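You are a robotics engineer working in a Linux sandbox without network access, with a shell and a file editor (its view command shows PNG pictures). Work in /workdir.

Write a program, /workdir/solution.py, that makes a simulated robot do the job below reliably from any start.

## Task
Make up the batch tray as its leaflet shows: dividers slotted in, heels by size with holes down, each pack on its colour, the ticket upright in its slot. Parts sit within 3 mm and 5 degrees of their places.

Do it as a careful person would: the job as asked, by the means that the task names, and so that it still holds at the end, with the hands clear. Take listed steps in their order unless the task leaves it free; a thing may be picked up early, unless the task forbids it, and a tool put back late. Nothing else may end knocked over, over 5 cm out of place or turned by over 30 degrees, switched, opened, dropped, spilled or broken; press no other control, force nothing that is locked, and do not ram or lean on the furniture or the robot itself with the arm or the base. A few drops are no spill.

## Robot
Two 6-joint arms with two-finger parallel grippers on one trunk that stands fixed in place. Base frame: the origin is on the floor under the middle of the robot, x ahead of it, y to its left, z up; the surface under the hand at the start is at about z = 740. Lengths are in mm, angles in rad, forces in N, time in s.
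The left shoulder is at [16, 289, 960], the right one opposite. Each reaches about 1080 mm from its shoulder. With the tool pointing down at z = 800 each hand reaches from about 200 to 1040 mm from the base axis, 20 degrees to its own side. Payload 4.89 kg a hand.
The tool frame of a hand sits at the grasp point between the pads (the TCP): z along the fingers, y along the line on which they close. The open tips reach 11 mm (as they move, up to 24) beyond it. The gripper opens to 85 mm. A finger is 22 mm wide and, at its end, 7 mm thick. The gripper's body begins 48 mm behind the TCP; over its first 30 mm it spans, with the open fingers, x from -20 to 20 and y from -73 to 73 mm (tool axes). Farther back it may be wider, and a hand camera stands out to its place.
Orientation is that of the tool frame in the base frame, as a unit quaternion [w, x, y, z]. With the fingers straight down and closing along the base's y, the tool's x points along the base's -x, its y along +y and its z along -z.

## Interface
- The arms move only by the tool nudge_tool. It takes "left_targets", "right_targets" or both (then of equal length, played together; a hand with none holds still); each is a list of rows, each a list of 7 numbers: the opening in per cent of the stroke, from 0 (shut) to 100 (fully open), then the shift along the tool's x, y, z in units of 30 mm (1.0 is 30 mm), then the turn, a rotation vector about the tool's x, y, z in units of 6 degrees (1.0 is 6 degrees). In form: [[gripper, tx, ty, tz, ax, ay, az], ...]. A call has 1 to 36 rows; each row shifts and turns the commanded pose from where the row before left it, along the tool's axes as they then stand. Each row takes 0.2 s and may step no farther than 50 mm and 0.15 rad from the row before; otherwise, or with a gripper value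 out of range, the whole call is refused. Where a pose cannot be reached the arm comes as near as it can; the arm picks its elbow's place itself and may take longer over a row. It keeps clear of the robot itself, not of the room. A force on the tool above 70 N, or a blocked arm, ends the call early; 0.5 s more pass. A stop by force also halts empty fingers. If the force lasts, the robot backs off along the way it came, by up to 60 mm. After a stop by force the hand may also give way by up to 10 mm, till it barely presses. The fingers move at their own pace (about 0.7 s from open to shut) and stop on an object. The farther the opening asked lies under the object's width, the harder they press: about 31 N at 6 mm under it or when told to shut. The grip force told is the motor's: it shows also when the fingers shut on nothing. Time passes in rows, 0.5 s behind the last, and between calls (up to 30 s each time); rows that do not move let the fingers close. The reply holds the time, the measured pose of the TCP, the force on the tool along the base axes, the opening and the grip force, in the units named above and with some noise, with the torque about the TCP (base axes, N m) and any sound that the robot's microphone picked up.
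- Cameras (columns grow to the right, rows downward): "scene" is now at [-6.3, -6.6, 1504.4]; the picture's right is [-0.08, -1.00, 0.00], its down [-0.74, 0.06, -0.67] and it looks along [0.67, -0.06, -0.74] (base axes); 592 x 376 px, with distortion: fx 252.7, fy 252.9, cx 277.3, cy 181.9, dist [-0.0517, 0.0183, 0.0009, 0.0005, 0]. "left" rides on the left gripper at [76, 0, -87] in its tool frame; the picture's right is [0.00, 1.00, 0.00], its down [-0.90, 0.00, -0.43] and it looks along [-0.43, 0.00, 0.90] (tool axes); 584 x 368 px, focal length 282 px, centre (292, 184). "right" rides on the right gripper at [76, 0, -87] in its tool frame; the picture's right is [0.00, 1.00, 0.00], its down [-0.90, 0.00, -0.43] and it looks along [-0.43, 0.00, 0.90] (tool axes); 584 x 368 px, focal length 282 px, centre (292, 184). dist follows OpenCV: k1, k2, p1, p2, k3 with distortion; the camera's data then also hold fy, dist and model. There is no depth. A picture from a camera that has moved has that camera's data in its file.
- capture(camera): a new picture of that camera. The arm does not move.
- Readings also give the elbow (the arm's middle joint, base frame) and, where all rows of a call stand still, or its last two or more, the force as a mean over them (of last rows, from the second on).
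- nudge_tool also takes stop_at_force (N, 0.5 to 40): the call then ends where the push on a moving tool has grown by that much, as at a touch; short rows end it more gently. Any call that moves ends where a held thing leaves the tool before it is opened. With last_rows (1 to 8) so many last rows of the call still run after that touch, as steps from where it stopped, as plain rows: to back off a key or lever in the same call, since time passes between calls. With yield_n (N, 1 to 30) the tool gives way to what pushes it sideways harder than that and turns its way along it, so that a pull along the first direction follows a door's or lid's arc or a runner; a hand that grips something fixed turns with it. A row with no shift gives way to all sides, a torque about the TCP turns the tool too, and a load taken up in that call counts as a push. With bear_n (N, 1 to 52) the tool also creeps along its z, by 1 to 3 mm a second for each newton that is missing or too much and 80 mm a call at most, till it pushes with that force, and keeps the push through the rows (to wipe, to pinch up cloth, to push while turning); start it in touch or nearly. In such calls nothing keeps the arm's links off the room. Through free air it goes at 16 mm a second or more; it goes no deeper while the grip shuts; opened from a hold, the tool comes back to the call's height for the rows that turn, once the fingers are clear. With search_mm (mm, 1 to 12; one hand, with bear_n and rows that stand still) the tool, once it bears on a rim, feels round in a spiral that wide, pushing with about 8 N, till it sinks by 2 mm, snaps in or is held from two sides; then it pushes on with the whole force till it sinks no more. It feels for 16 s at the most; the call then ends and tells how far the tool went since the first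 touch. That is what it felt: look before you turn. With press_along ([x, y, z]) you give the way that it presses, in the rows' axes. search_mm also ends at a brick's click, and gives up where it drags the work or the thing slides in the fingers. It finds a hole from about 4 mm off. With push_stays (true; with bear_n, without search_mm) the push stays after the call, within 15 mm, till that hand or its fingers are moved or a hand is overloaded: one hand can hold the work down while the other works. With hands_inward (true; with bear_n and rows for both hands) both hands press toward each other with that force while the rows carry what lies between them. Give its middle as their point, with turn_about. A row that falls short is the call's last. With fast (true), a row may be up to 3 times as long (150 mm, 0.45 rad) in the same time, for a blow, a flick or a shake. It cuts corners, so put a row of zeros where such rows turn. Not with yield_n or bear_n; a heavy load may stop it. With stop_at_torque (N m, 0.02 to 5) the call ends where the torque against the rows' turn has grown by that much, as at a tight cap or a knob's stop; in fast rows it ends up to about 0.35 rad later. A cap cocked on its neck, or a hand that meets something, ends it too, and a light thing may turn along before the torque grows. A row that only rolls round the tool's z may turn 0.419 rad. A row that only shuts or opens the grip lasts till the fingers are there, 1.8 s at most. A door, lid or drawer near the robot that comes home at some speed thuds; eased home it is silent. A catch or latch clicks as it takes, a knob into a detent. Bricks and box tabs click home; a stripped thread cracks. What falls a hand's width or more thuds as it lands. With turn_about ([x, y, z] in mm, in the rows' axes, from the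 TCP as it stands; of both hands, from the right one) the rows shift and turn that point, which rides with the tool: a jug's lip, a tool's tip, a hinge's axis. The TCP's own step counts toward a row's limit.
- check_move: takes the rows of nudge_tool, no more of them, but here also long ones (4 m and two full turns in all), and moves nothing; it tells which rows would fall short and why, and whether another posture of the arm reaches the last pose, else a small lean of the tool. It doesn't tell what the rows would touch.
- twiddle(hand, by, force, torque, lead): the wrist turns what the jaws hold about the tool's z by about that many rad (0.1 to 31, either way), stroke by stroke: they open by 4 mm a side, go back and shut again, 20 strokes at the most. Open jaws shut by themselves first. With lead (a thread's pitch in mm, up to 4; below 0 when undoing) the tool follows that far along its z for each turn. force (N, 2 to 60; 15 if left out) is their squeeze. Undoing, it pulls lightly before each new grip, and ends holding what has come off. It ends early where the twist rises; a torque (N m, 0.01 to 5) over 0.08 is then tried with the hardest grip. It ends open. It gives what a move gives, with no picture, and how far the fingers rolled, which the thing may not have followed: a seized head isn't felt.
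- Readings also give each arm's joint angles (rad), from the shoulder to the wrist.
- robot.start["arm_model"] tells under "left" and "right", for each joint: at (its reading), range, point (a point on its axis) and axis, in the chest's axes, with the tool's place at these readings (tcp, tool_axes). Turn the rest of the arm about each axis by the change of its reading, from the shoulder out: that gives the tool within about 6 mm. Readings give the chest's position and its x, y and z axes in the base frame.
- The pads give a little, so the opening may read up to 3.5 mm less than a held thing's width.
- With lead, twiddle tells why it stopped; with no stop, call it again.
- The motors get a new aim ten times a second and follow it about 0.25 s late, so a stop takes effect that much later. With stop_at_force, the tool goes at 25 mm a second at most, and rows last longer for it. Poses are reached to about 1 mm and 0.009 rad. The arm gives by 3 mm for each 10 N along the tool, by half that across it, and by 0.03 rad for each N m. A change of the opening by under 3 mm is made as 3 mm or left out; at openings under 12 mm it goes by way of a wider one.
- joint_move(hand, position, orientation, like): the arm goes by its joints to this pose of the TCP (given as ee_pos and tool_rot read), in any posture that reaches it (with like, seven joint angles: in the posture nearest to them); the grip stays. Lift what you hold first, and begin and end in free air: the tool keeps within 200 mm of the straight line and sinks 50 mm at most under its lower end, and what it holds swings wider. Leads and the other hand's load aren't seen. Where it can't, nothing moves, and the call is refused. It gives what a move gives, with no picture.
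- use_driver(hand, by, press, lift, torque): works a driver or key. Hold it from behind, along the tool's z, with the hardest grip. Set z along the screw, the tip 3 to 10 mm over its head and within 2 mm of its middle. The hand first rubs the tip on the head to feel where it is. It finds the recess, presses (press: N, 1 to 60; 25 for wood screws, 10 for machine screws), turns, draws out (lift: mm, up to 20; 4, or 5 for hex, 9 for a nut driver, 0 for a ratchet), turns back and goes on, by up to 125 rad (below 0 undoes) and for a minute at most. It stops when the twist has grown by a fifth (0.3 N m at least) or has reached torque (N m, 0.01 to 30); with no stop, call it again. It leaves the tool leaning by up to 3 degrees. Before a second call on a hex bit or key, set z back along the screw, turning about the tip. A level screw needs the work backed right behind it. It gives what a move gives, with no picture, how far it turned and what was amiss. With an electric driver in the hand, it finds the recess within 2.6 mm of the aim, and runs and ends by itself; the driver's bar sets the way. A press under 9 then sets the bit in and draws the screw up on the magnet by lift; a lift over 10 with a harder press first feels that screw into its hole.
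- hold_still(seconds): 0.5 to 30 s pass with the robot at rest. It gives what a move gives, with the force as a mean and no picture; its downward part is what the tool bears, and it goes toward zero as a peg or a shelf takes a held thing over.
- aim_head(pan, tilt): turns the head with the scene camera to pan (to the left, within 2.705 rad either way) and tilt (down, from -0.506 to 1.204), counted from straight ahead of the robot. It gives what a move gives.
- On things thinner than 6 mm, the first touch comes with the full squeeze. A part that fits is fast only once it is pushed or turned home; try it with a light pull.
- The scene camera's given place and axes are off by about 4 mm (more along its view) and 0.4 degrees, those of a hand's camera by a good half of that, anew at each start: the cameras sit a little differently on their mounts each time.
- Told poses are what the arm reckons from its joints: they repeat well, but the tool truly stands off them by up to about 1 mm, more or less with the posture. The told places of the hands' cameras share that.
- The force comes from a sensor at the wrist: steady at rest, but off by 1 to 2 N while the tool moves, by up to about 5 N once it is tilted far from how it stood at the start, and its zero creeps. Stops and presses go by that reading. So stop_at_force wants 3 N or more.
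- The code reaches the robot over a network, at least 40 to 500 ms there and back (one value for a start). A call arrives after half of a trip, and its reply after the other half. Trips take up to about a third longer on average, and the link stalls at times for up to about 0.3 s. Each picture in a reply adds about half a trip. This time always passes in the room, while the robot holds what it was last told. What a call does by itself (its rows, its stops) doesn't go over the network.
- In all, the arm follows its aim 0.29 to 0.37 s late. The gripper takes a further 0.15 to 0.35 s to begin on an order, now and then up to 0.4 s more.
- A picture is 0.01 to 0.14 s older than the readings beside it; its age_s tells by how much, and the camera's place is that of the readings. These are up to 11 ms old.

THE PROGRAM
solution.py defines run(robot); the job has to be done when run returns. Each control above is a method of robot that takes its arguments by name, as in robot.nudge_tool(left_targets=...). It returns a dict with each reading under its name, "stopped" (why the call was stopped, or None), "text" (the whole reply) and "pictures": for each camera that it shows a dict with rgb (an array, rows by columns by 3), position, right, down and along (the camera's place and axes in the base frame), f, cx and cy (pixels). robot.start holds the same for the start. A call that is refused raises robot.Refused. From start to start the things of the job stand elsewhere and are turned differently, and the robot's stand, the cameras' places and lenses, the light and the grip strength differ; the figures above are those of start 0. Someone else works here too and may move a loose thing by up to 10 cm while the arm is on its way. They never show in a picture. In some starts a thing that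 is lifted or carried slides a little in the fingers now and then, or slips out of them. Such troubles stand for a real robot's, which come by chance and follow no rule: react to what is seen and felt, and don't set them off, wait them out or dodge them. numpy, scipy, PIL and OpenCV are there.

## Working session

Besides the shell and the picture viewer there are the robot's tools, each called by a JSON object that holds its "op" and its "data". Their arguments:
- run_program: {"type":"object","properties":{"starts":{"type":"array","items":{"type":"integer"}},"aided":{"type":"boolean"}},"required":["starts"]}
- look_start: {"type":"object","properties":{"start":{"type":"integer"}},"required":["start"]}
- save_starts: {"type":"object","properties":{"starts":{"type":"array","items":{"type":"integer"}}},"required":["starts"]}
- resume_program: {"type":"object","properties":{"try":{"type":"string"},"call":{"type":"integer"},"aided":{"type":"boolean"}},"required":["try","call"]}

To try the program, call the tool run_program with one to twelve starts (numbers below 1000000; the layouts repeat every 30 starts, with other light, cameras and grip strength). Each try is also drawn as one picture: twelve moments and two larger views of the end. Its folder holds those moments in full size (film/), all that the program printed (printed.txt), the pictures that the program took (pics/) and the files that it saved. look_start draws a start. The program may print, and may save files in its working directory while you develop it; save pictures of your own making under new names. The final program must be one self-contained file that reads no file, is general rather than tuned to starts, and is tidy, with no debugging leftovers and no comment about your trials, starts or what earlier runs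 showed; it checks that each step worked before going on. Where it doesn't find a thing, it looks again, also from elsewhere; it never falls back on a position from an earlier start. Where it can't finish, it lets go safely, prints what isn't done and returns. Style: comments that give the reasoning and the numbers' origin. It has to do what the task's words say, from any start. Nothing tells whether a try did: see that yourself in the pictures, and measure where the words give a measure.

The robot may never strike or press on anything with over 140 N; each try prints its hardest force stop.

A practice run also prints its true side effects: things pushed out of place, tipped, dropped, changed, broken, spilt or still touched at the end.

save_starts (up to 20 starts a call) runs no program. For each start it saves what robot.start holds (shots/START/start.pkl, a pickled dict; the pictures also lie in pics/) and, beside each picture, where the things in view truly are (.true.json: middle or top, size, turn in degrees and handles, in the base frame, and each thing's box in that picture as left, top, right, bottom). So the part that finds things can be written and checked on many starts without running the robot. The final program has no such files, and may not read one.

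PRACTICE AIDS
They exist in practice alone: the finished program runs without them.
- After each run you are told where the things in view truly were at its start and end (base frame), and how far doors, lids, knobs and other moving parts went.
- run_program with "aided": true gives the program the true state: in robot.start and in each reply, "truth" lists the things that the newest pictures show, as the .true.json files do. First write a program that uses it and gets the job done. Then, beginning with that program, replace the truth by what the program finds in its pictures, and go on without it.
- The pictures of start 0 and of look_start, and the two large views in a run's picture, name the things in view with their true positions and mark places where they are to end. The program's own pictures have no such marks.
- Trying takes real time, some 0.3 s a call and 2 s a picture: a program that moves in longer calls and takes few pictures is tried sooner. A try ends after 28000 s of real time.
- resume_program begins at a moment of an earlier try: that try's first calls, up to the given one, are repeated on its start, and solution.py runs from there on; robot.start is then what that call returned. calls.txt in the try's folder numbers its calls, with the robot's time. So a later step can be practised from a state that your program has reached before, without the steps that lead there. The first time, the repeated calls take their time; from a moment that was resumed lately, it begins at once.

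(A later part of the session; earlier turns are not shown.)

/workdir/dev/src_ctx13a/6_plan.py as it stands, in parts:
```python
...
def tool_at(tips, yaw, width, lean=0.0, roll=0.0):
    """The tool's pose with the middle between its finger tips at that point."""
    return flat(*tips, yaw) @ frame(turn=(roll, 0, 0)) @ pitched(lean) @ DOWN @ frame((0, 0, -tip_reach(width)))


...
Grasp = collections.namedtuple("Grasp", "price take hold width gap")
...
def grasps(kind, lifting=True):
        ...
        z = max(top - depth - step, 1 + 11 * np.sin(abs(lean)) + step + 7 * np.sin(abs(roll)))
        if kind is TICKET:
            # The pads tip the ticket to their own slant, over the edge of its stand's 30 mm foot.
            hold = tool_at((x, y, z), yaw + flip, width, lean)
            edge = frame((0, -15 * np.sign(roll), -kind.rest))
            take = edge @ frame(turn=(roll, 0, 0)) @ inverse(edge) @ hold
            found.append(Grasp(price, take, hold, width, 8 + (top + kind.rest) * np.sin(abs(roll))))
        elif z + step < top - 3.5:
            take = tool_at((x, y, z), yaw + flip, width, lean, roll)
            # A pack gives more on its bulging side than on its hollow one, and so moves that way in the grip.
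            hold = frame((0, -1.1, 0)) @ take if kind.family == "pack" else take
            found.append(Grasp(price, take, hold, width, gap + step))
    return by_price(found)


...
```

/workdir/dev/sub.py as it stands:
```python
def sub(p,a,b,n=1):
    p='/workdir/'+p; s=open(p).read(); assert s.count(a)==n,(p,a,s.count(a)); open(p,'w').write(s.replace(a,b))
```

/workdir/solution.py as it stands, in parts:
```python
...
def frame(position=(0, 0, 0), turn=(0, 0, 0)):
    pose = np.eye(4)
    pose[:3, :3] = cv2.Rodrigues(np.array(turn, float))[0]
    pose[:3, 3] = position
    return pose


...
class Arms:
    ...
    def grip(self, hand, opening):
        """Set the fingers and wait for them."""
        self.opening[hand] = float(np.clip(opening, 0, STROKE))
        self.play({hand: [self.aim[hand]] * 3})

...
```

```bash
cd /workdir && cat src/4_arms.py src/5_scene.py
```

```text
# ------------------------------------------------------------------------------------- arms

STROKE = 85.0
DOWN = frame(turn=(0, np.pi, 0))        # fingers down, the camera toward -x
CAMERA_IN_TOOL = np.array([76.0, 0.0, -87.9])
CAMERA_TILT = 25.5 * DEG
# From robot.start["arm_model"]: where each arm's first axis stands, its two long links, how far the
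# wrist lies to the side of them and ahead of them, and the length from the wrist to the TCP.
ARM_BASE = (60.0, 420.0, 960.0)
UPPER_ARM, FOREARM = 425.0, 392.0
WRIST_ASIDE, WRIST_AHEAD, TOOL_LENGTH = 134.0, 100.0, 242.0
ROLL_LIMIT = 3.054


class Trouble(Exception):
    """A step did not work."""


class Cornered(Trouble):
    """The fingers cannot get at a part."""


class Dropped(Trouble):
    def __init__(self, point):
        super().__init__("the part has left the fingers")
        self.point = point


class Posture:
    """How an arm stands, elbow up, with its tool at a pose."""

    def __init__(self, hand, pose):
        base, axis = np.multiply(ARM_BASE, (1, SIDE[hand], 1)), pose[:3, 2]
        wrist = pose[:3, 3] - TOOL_LENGTH * axis
        self.radius = np.linalg.norm((wrist - base)[:2])
        self.heading = (np.arctan2(*(wrist - base)[1::-1])
                        + SIDE[hand] * np.arcsin(min(1.0, WRIST_ASIDE / self.radius)))
        aside = np.array([-np.sin(self.heading), np.cos(self.heading), 0])
        ahead = np.cross(axis, aside)
        ahead /= np.linalg.norm(ahead)
        self.knuckle = wrist - WRIST_AHEAD * ahead
        self.stretch = np.linalg.norm(self.knuckle + SIDE[hand] * WRIST_ASIDE * aside - base)
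        self.roll = np.arctan2(np.cross(ahead, pose[:3, 0]) @ axis, -ahead @ pose[:3, 0])

    def possible(self, spare=0.0):
        """With a little in hand at full stretch and at the wrist's stop, and not folded onto itself."""
        return (self.stretch < UPPER_ARM + FOREARM - 6 - spare and abs(self.roll) < ROLL_LIMIT - 0.06
                and self.radius > 280)


def drawn_in(hand, pose):
    """The pose, shifted toward the arm's base as far as it has to be for the arm to reach it."""
    inward = np.r_[np.multiply(ARM_BASE, (1, SIDE[hand], 1))[:2] - pose[:2, 3], 0]
    while Posture(hand, pose).stretch > UPPER_ARM + FOREARM - 6:
        pose = frame(0.002 * inward) @ pose
    return pose


def lean_and_yaw(pose):
    """A tool's turn as a yaw about the vertical, followed by a lean about a level axis."""
    axis = np.cross((0, 0, -1), pose[:3, 2])
    sine = np.linalg.norm(axis)
    lean = axis * np.arctan2(sine, -pose[2, 2]) / max(sine, 1e-9)
    return lean, yaw_of(frame(turn=-lean) @ pose @ DOWN)


def path(hand, start, goal, step, turn):
    """Poses along the straight line to goal. The yaw goes the way round that the wrist allows."""
    (lean0, yaw0), (lean1, yaw1) = lean_and_yaw(start), lean_and_yaw(goal)
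    a, b = Posture(hand, start), Posture(hand, goal)
    swing = b.roll - a.roll + b.heading - a.heading
    swing += wrap(yaw1 - yaw0 - swing)
    shift = goal[:3, 3] - start[:3, 3]
    count = int(max(np.linalg.norm(shift) / step, (abs(swing) + np.linalg.norm(lean1 - lean0)) / turn)) + 1
    return [frame(start[:3, 3] + t * shift, lean0 + t * (lean1 - lean0)) @ flat(0, 0, 0, yaw0 + t * swing) @ DOWN
            for t in np.arange(1, count + 1) / count]


def camera_at(position, yaw, pitch):
    """The tool pose that puts the hand camera there, looking pitch ahead of straight down."""
    return flat(*position, yaw) @ pitched(CAMERA_TILT - pitch) @ DOWN @ frame(-CAMERA_IN_TOOL)


def camera_on(target, reach, yaw, slant):
    """Look at target from reach away, slant off the vertical. It shows above the fingers in the picture."""
    ray = np.array([np.sin(slant) * np.cos(yaw), np.sin(slant) * np.sin(yaw), -np.cos(slant)])
    return camera_at(target - reach * ray, yaw, slant + 10 * DEG)


class Arms:
    """Moves the hands to poses in the base frame and takes their pictures."""

    def __init__(self, robot):
        self.robot, self.reading = robot, robot.start
        self.aim = {hand: self.pose(hand) for hand in HANDS}    # where nudge_tool's next rows start from
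        self.opening = {hand: STROKE for hand in HANDS}
        self.load = {hand: None for hand in HANDS}      # the width of what a hand holds
        self.mount = {hand: np.zeros(6) for hand in HANDS}
        # A picture's median is mostly 80 to 150. In an overexposed camera, white spills over its edge by up to 1.5 px.
        self.spill = {hand: np.interp(np.median(robot.start["pictures"][hand]["rgb"]), (150, 200), (0, 1.5)) for hand in HANDS}

    def pose(self, hand):
        w, x, y, z = self.reading[f"{hand}_tool_rot"]
        return frame(self.reading[f"{hand}_ee_pos"], Rotation.from_quat([x, y, z, w]).as_rotvec())

    def width(self, hand):
        return self.reading[f"{hand}_gripper_width"]

    def rows(self, hand, way):
        steps = [offset(a, b) / np.repeat([30, 6 * DEG], 3) for a, b in zip([self.aim[hand]] + way, way)]
        return [[100 * self.opening[hand] / STROKE] + step.tolist() for step in steps]

    def way_through(self, hand, goals, step, turn):
        return [pose for start, goal in zip((self.aim[hand],) + goals, goals) for pose in path(hand, start, goal, step, turn)]

    def reaches(self, hand, *goals):
        """Ask the robot, which also knows where an arm would meet the trunk."""
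        rows = self.rows(hand, self.way_through(hand, goals, 150.0, 0.4))
        return "every row is in reach" in self.robot.check_move(**{f"{hand}_targets": rows})["text"]

    def play(self, poses, **options):
        """Run each hand through its list of poses. Returns why that was stopped, if it was."""
        count = max(map(len, poses.values()))
        rows = {hand: self.rows(hand, way + way[-1:] * (count - len(way))) for hand, way in poses.items()}
        for first in range(0, count, 36):
            try:
                self.reading = self.robot.nudge_tool(
                    **{f"{hand}_targets": rows[hand][first:first + 36] for hand in rows}, **options)
            except self.robot.Refused as refusal:
                self.aim = {hand: self.pose(hand) for hand in HANDS}
                raise Trouble(f"a move was refused ({refusal})") from None
            # A row that falls short ends the call too, but only the text tells of it.
            stop = self.reading["stopped"] or ("out of reach" if "out of reach" in self.reading["text"] else None)
            if stop:
                break
        for hand, way in poses.items():
            # A pose is reached to about a millimetre, so a reading only pulls the reckoned aim part of
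            # the way. After a stop, or where the arm fell short, the reading is all there is.
            miss = offset(way[-1], self.pose(hand))
            lost = stop or "bear_n" in options or np.linalg.norm(miss[:3]) > 4 or np.linalg.norm(miss[3:]) > 2 * DEG
            miss *= 1.0 if lost else 0.0 if options else 0.3
            self.aim[hand] = way[-1] @ frame(miss[:3], miss[3:])
        for hand in HANDS:
            if self.load[hand] and not self.grips(hand, self.load[hand]):
                self.load[hand] = None
                raise Dropped(self.pose(hand)[:3, 3])
        return stop

    def grips(self, hand, width):
        """Empty fingers go on to the opening asked, 7 mm under the width; on a thing they stop at most 3.5 mm under it."""
        stop = self.reading["stopped"] or ""
        return max(0.7, width - 5) < self.width(hand) < width + 3 and not ("left the tool" in stop and f"{hand} hand" in stop)

    def move(self, hand, *goals, step=45.0, turn=0.14, **options):
        return self.play({hand: self.way_through(hand, goals, step, turn)}, **options)

    def move_both(self, goals):
        return self.play({hand: path(hand, self.aim[hand], goal, 45.0, 0.14) for hand, goal in goals.items()})

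    def grip(self, hand, opening):
        """Set the fingers and wait for them."""
        self.opening[hand] = float(np.clip(opening, 0, STROKE))
        self.play({hand: [self.aim[hand]] * 3})

    def shut_on(self, hand, width):
        """Grip a thing of that width with the full squeeze. Returns whether it is there."""
        self.grip(hand, width - 7)
        if self.grips(hand, width):
            self.load[hand] = self.width(hand)
        return bool(self.load[hand])

    def let_go(self, hand, margin):
        width, self.load[hand] = self.load[hand] or self.width(hand), None
        self.grip(hand, width + margin)

    def view(self, hand):
        view = View(hand, self.robot.capture(camera=hand)["pictures"][hand], self.mount[hand], self.spill[hand])
        for other in HANDS:
            for body in finger_bodies(self.width(other)) + (HAND_BODIES if other != hand else []):
                view.hide(apply(self.pose(other), body))
        return view


# ------------------------------------------------------------------------------------ scene

# A part's own model agrees by 0.8 to 1, in a glare by less, and one of the next size by 0.6 at most.
LIKELY, SURE, CERTAIN = 0.55, 0.68, 0.83
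YAW_STEP = {"heel": 15 * DEG, "pack": 6 * DEG, "divider": 2 * DEG}      # 4 to 7 mm at the ends


class Relief:
    """Heights over the bench, on a grid of cell mm."""

    ORIGIN, EXTENT = np.array([200.0, -800.0]), np.array([1100, 1600])

    def __init__(self, cell=1):
        self.cell, self.heights = cell, np.zeros(self.EXTENT[::-1] // cell, np.uint8)

    def draw(self, tops):
        """Add things by their upper outlines, each a millimetre wider for the error of sight and hand."""
        for top in sorted(tops, key=lambda top: top[:, 2].max()):
            polygon = [np.round((top[:, :2] - self.ORIGIN) * 16).astype(np.int32)]
            height = int(max(0, round(top[:, 2].max() - BENCH)))
            cv2.fillPoly(self.heights, polygon, height, shift=4)
            cv2.polylines(self.heights, polygon, True, height, 2, shift=4)
        return self

    def cells(self, points):
        cells = np.clip(np.round((points[..., :2] - self.ORIGIN) / self.cell).astype(int), 0, self.EXTENT // self.cell - 1)
        return cells[..., 1], cells[..., 0]

    def depths(self, points):
        """How far under the surface each point lies."""
        return BENCH + self.heights[self.cells(points)] - points[..., 2]

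    def lift_needed(self, pose, points):
        return float(self.depths(apply(pose, points)).max())


class Surroundings(Relief):
    """The things that are no part of the job, as far as pictures from several sides can tell.

    Where a pixel shows the bench or a known thing, its whole ray is free of them. What no picture
    clears that way, and has more of the same under it, is taken for solid.
    """

    def __init__(self, views, known):
        super().__init__(cell=4)
        masks = [self.bench_pixels(view, known) for view in views]
        grid = level_grid(self.ORIGIN + (self.EXTENT - self.cell) / 2, (self.EXTENT - self.cell) / 2, self.cell, BENCH)

        def cleared(height):
            return np.any([view.sample(view.project(grid + (0, 0, height))[0], mask) for view, mask in zip(views, masks)], 0)

        # The bench's front edge is the only one a metre long that runs across between the robot and the tray.
        line = Model().trace([(0, -500, 0), (0, 500, 0)], OUTLINE, 5.0, closed=False)
        found = Sweep(views, (480, 0), (200, 2), 500, cell=4.0).likeliest(
            line, frame((0, 0, BENCH)), np.arange(-10, 10, 0.5) * DEG, count=4)
        _, self.edge = best_fit(views, line, found, spread=(10, 0, 0, 0, 0, 0.01))
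        log('edge', _, show(self.edge))  #DEV
        self.brink = self.inland(grid) < -20        # the cells that are well beyond it
        solid = ndimage.binary_opening(~cleared(4) & (self.inland(grid) > 20))
        # Low down it may overhang its foot by up to 28 mm, as a label does that sticks out of a printer.
        within = ndimage.distance_transform_edt(~solid) * self.cell <= 28
        for height in range(4, 255, 10):
            unseen = ~cleared(height)
            solid = ndimage.binary_dilation(solid, iterations=2, mask=unseen & within & (height < 100)) & unseen
            self.heights[solid] = min(255, height + 8)

    @staticmethod
    def bench_pixels(view, known):
        """Wood, tape and board are about as warm in colour as the bench; steel, plastic and paper are not."""
        red, green, blue = np.moveaxis(np.log(cv2.GaussianBlur(view.image, (0, 0), 0.8) + 8), 2, 0)
        # Red burns out first. In wood it lies about as far over green as green does over blue.
        full_red = np.where(view.image[..., 0] > BURNT, np.maximum(red, 1.8 * green - 0.8 * blue), red)
        over_blue, over_green = np.median(view.colours(level_grid((700, 0), (200, 520), 10, BENCH).reshape(-1, 3),
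                                                       np.dstack([full_red - blue, full_red - green])), 0)
        mask = ((full_red - blue > over_blue - 0.2) & (red - green < over_green + 0.2)).astype(np.uint8)
        for points in known:
            view.paint(mask, points, 1, margin=4)
        # The drawings on the leaflets have the same colours, but they are islands.
        _, labels, boxes, _ = cv2.connectedComponentsWithStats(cv2.erode(mask & view.free, np.ones((3, 3))))
        return ((labels > 0) & (boxes[labels, 4] > 5000)).astype(np.uint8)

    def inland(self, points):
        """How far behind the bench's front edge points lie."""
        return apply(inverse(self.edge), points)[..., 0]

    def doubt(self, pose, points):
        """The share of the points that may be in a strange thing."""
        points = apply(pose, points)
        return float(np.mean(self.depths(points) > np.maximum(0, BENCH + 1 - points[:, 2])))


class Part:
    def __init__(self, kind):
        self.kind = kind
        self.pose = None        # while it is in a hand or has to be looked for
        self.near = None        # a point near which to look for it
        self.home = None        # where it last stood in its holder or lay on the bench
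        self.missed = None      # where the hand that came to take it has just failed to see it
        self.shunned = []       # tool poses at which the hand met something on the way to it
        self.slides = 0         # how often it has been slid since it was last lifted
        self.ruled_out = []     # points round which it was looked for in vain

    def lose(self, near):
        self.pose, self.near = None, near


class Scene:
    """What is known of the things on the bench."""

    def __init__(self, tray):
        self.tray, self.rack, self.stand, self.surroundings = tray, None, None, None
        kinds = 2 * list(DIVIDERS.values()) + 2 * HEELS + PACKS + [TICKET]
        self.parts = [Part(kind) for kind in kinds]

    def over_tray(self, pose):
        x, y = (inverse(self.tray) @ pose)[:2, 3]
        return abs(x) < INSIDE[0] + WALL and -INSIDE[1] - WALL < y < TICKET_SLOT[1] + 4

    def known(self, without=None):
        return [part for part in self.parts if part.pose is not None and part is not without]

    def contents(self):
        return [part for part in self.known() if self.over_tray(part.pose)]

    def tray_model(self, dividers=True):
        return tray_model([(part.kind, inverse(self.tray) @ part.pose) for part in self.contents()], dividers)

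    def move_tray(self, tray):
        for part in self.contents():
            part.pose = tray @ inverse(self.tray) @ part.pose
        self.tray = tray

    def settle(self, part, pose):
        """Note where a part is. If it stands as it did at first, its holder is there too."""
        part.pose, part.ruled_out = pose, []
        if is_level(pose) and abs(pose[2, 3] - BENCH - part.kind.rest) < 1 and not self.over_tray(pose):
            part.home = pose
            if part.kind is TICKET:
                self.stand = raised(pose, -TICKET_IN_STAND)

    def tops(self, without=None):
        """The upper outlines of all known things but one."""
        x, y = INSIDE
        tray = [(rectangle(x, y), FLOOR), (rectangle(38.5, 7) + TICKET_SLOT, RIM)]
        for way in (1, -1):
            tray += [(rectangle(WALL / 2, y + WALL) + (way * (x + WALL / 2), 0), RIM),
                     (rectangle(x, WALL / 2) + (0, way * (y + WALL / 2)), RIM)]
            tray += [(rectangle(*RIB[::-1]) + (slot, way * y), RIM) for slot in SHORT_SLOTS]
            tray += [(rectangle(*RIB) + (way * x, slot), RIM) for slot in LONG_SLOTS]
        rack = [(rectangle(12, 55) + (95, 0), 15), (rectangle(12, 55) - (95, 0), 15), (rectangle(83, 8), 5)]
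        stand = [(rectangle(30, 20), 8), (rectangle(22, 7), 22)]
        tops = [apply(pose, at_height(*shape)) for pose, shapes in ((self.tray, tray), (self.rack, rack), (self.stand, stand))
                if pose is not None for shape in shapes]
        for part in self.known(without):
            heights = np.linspace(part.kind.height, 0, 1 if is_level(part.pose) else 8)
            tops += [apply(part.pose, at_height(part.kind.outline, z)) for z in heights]
        return tops

    def relief(self, without=None):
        return Relief().draw(self.tops(without))

    def resting_places(self, part):
        """Level spots with room all round, on the bench or on the tray's floor, where a part can wait."""
        if part.kind is TICKET:
            return []
        relief, outline = self.relief(without=part), grown(part.kind.outline, 5.0)
        ring = along(np.r_[outline, outline[:1]], 3.0)[0]
        room = at_height(np.r_[ring, ring / 2], 0)
        columns = HEEL_COLUMNS + (0, 45, PACK_COLUMN, 119) + tuple(way * x for x in range(220, 420, 45) for way in (1, -1))
        places = []
        for x, y, yaw in itertools.product(columns, (-78, 0, 78, 195), np.arange(0, 360, 45) * DEG):
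            pose = self.tray @ flat(x, y, 0, yaw)
            points = apply(pose, room)
            ground = relief.depths(points)
            if (np.ptp(ground) < 0.5 and ground.max() < FLOOR + 0.5 and self.surroundings.inland(points).min() > 10
                    and not self.surroundings.doubt(pose, room)):
                places.append(raised(pose, ground.max()))
        return places

    # ---- finding parts in pictures

    def best_sighting(self, part, views, poses, **options):
        """The best fit from those starting poses that is no other part and no drawing on a leaflet."""
        kind = part.kind
        taken = [(other.pose @ other.kind.middle)[:3, 3] for other in self.known(without=part)]
        siblings = [other for other in HEELS + PACKS if other.family == kind.family and other is not kind]
        relief = self.relief(without=part)
        screen = relief if options.get("spread") in (TUMBLED, ON_EDGE) else None
        options = {"least": 0.5, **options}
        fits = [fit(views, kind.model(pose).among(screen), pose, **options) for pose in poses]
        for score, pose in by_score(fits):
            middle = (pose @ kind.middle)[:3, 3]
            if (score > 0 and all(np.linalg.norm(middle - point) > 9 for point in taken)
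                    and all(np.linalg.norm((middle - point)[:2]) > 10 for point in part.ruled_out)
                    and np.mean(relief.depths(apply(pose, kind.body)) > 4) < 0.6
                    and (kind.model(pose) is not TICKET.upright or stands_yellow(views, pose))
                    and not (self.surroundings and self.surroundings.doubt(pose, kind.body) > 0.6)
                    and all(fit(views, other.model(pose).among(screen), pose, **options)[0] < score for other in siblings)):
                return score, pose
        return 0.0, None

    def sighting(self, part, views, poses, **options):
        """A divider's long edges fit anywhere along it and any way round, so its ends and notches get a second round."""
        kind = part.kind
        score, pose = self.best_sighting(part, views, poses, **options)
        if not (score and kind.family == "divider"):
            return score, pose
        turns = [(0, 0, 0), (0, 0, np.pi)] + [(np.pi, 0, 0), (0, np.pi, 0)] * (kind.model(pose) is not kind.upright)
        poses = [pose @ kind.middle @ frame((x, 0, 0), turn) @ inverse(kind.middle) for x in range(-60, 61, 5) for turn in turns]
        return self.best_sighting(part, views, poses, **options)

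    def find_upright(self, part, sweep):
        """Look for a part that stands on the bench or in its holder as at first, or on the tray's floor."""
        kind, views = part.kind, sweep.views
        if kind is TICKET:
            spots = [spot for spot in yellow_spots(views, [kind.rest + 32]) if sweep.covers(spot)]
            # It is the same on both faces, so half a turn covers all ways for it to stand.
            edges = sweep.likeliest(kind.upright, frame((0, 0, BENCH + kind.rest)), np.arange(-180, 0, 6) * DEG, count=60)
            poses = [pose for pose in edges if any(distance(pose, frame(spot)) < 45 for spot in spots)]
            poses += [flat(x, y, BENCH + kind.rest, yaw * DEG) for x, y, _ in spots for yaw in range(-165, 0, 30)]
            poses.append(self.tray @ PLACES[TICKET][0])
            score, pose = self.best_sighting(part, views, poses, spread=STANDING, reaches=(12, 8, 5, 3, 2, 1))
            return score, kind.straightened(pose) if score else None
        yaws, poses = np.arange(0, 2 * np.pi, YAW_STEP[kind.family]), []
        for z in {0, kind.rest, FLOOR}:
            poses += [pose for pose in sweep.likeliest(kind.upright, frame((0, 0, BENCH + z)), yaws, count=14)
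                      if z in ((FLOOR,) if self.over_tray(pose) else (0, kind.rest))]
        return self.sighting(part, views, poses)

    def find_tumbled(self, part, sweep):
        """Look for a part that has fallen, and may lie aslant on other things."""
        kind, views, relief = part.kind, sweep.views, self.relief(without=part)

        def possible(pose):
            """It can neither be sunk in other things nor float over them."""
            depths = relief.depths(apply(pose, kind.body))
            return np.mean(depths > 7) < 0.3 and depths.max() > -9

        def swept(turns, model=None):
            poses, yaws = [], np.arange(0, 2 * np.pi, YAW_STEP[kind.family])
            for turn, height in itertools.product(turns, range(1, int(RIM) + 1, 9)):
                stance = turn @ inverse(kind.middle)
                stance = raised(stance, BENCH + height - apply(stance, kind.body)[:, 2].min())
                likely = sweep.likeliest(model or kind.model(turn), stance, yaws, count=20, most_points=45)
                poses += itertools.islice(filter(possible, likely), 4)
            return poses

        def best_of(poses, spread):
            # One picture, or one long edge, can be matched by a piece of wall. The ticket has its colour to tell it.
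            return self.sighting(part, views, poses, spread=spread, reaches=(6, 4, 3, 2, 1, 1),
                                 least=0.7 if kind.family == "divider" else 0.5, times=1 if kind is TICKET else 2)

        def rolled(*rolls):     # a divider is too long to slope much along its length
            return [pitched(pitch * DEG) @ frame(turn=(roll * DEG, 0, 0)) for pitch in (0, -3, 3, -6, 6, -10, 10) for roll in rolls]

        def tilted(*tilts):     # some 25 degrees apart
            return [frame(turn=tilt * DEG * np.array([np.cos(way), np.sin(way), 0])) for tilt in tilts
                    for way in np.linspace(0, 2 * np.pi, 1 if tilt == 0 else 16 if 35 < tilt < 140 else 8, endpoint=False)]

        if kind is TICKET:
            poses = yellow_cards(views, [spot for spot in yellow_spots(views, range(2, 60, 7)) if sweep.covers(spot)])
            # Flat on the bench it can be burnt out to white by a glare, but there its outline is plain.
            poses += [card @ TICKET_ON_CARD
                      for card in sweep.likeliest(CARD.upright, frame((0, 0, BENCH)), np.arange(0, 180, 8) * DEG, count=8)]
            score, pose = best_of(list(filter(possible, poses)), TUMBLED)
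            return score, top_up(views, pose) if score else None
        if kind.family == "divider":
            return by_score([best_of(swept(rolled(0)), ON_EDGE),
                             best_of(swept(rolled(90, -90, 50, -50, 130, -130)), TUMBLED)])[0]
        found = [best_of(swept(tilted(0, 15, 30, 48)), TUMBLED)]
        if kind.all_round and found[0][0] < CERTAIN:
            found.append(best_of(swept(tilted(22, 36, 51, 66, 84, 104, 126, 148, 171), kind.all_round), TUMBLED))
        return by_score(found)[0]
```

```bash
cd /workdir && cp -r src dev/src_ctx14a && python3 - <<'EOF'
exec(open('dev/sub.py').read())
sub('src/6_plan.py','''            take = tool_at((x, y, z), yaw + flip, width, lean, roll)
            # A pack gives more on its bulging side than on its hollow one, and so moves that way in the grip.
            hold = frame((0, -1.1, 0)) @ take if kind.family == "pack" else take
            found.append(Grasp(price, take, hold, width, gap + step))
''','''            # A pack gives 2.2 mm more on its bulging side, so the grip's middle lies toward the hollow one.
            aside = 1.1 * (kind.family == "pack")
            hold = tool_at((x, y - aside, z), yaw + flip, width, lean, roll)
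            found.append(Grasp(price, hold, hold, width, gap + aside + step))
''')
EOF
./build.sh final; grep -nE '#DEV|log\(|pickle|open\(|dump\(|truth' solution.py; diff solution.py dev/solution_061.py; cp solution.py dev/solution_066.py; cat dev/score.py
```

```text
2324 solution.py
994:        red, green, blue = np.moveaxis(np.log(cv2.GaussianBlur(view.image, (0, 0), 0.8) + 8), 2, 0)
1298,1301c1298,1301
<             # A pack gives 2.2 mm more on its bulging side, so the grip's middle lies toward the hollow one.
<             aside = 1.1 * (kind.family == "pack")
<             hold = tool_at((x, y - aside, z), yaw + flip, width, lean, roll)
<             found.append(Grasp(price, hold, hold, width, gap + aside + step))
---
>             take = tool_at((x, y, z), yaw + flip, width, lean, roll)
>             # A pack gives more on its bulging side than on its hollow one, and so moves that way in the grip.
>             hold = frame((0, -1.1, 0)) @ take if kind.family == "pack" else take
>             found.append(Grasp(price, take, hold, width, gap + step))
import sys,numpy as np
# rows: start, then x y yaw of: tray s s grey m m white l l red L S L S ticket
P={'s':[(-119,-78),(-37,-78)],'m':[(-119,0),(-37,0)],'l':[(-119,78),(-37,78)],'grey':[(82,-78)],'white':[(82,0)],'red':[(82,78)],'L':[(0,39),(0,-39)],'S':[(-78,0),(4,0)],'T':[(82,132)]}
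K='s s grey m m white l l red L S L S T'.split()
for line in open(sys.argv[1]):
    a=np.array(line.replace(',',' ').split(),float)
    if not len(a): continue
    st=int(a[0]); a=a[1:].reshape(-1,3); assert len(a)==15,(st,len(a))
    def errs(dy):
        t=np.radians(a[0,2]+dy); R=np.array([[np.cos(t),np.sin(t)],[-np.sin(t),np.cos(t)]]); out=[]
        for k,p in zip(K,a[1:]):
            q=R@(p[:2]-a[0,:2])+[0,7]; e=min((q-np.array(g) for g in P[k]),key=np.linalg.norm)
            d=p[2]-a[0,2]-dy-(90 if k=='S' else 0); m=180 if k in'LST' else 360
            out.append((*e,(d+m/2)%m-m/2))
        return np.array(out)
    dy=min(np.linspace(-.5,.5,21),key=lambda d:(errs(d)[:,:2]**2).sum())
    s=f'{st}'
    for d in (0,dy):
        e=errs(d); n=np.linalg.norm(e[:,:2],axis=1); s+=f' | yaw{d:+.2f}: worst {n.max():.1f} mm ({K[n.argmax()]}) {np.abs(e[:,2]).max():.1f} deg'
    print(s, np.round(n,1))
    ALL=globals().setdefault('ALL',[]); ALL.append(e)
A=np.array(ALL)
for i,k in enumerate(K): print(f'{k:6}','mean',A[:,i].mean(0).round(2),'sd',A[:,i].std(0).round(2))
if len(sys.argv)>2:
    for k in ('red','grey','white'): print(k,[tuple(float(v) for v in r.round(1)) for r in A[:,K.index(k)]])
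```

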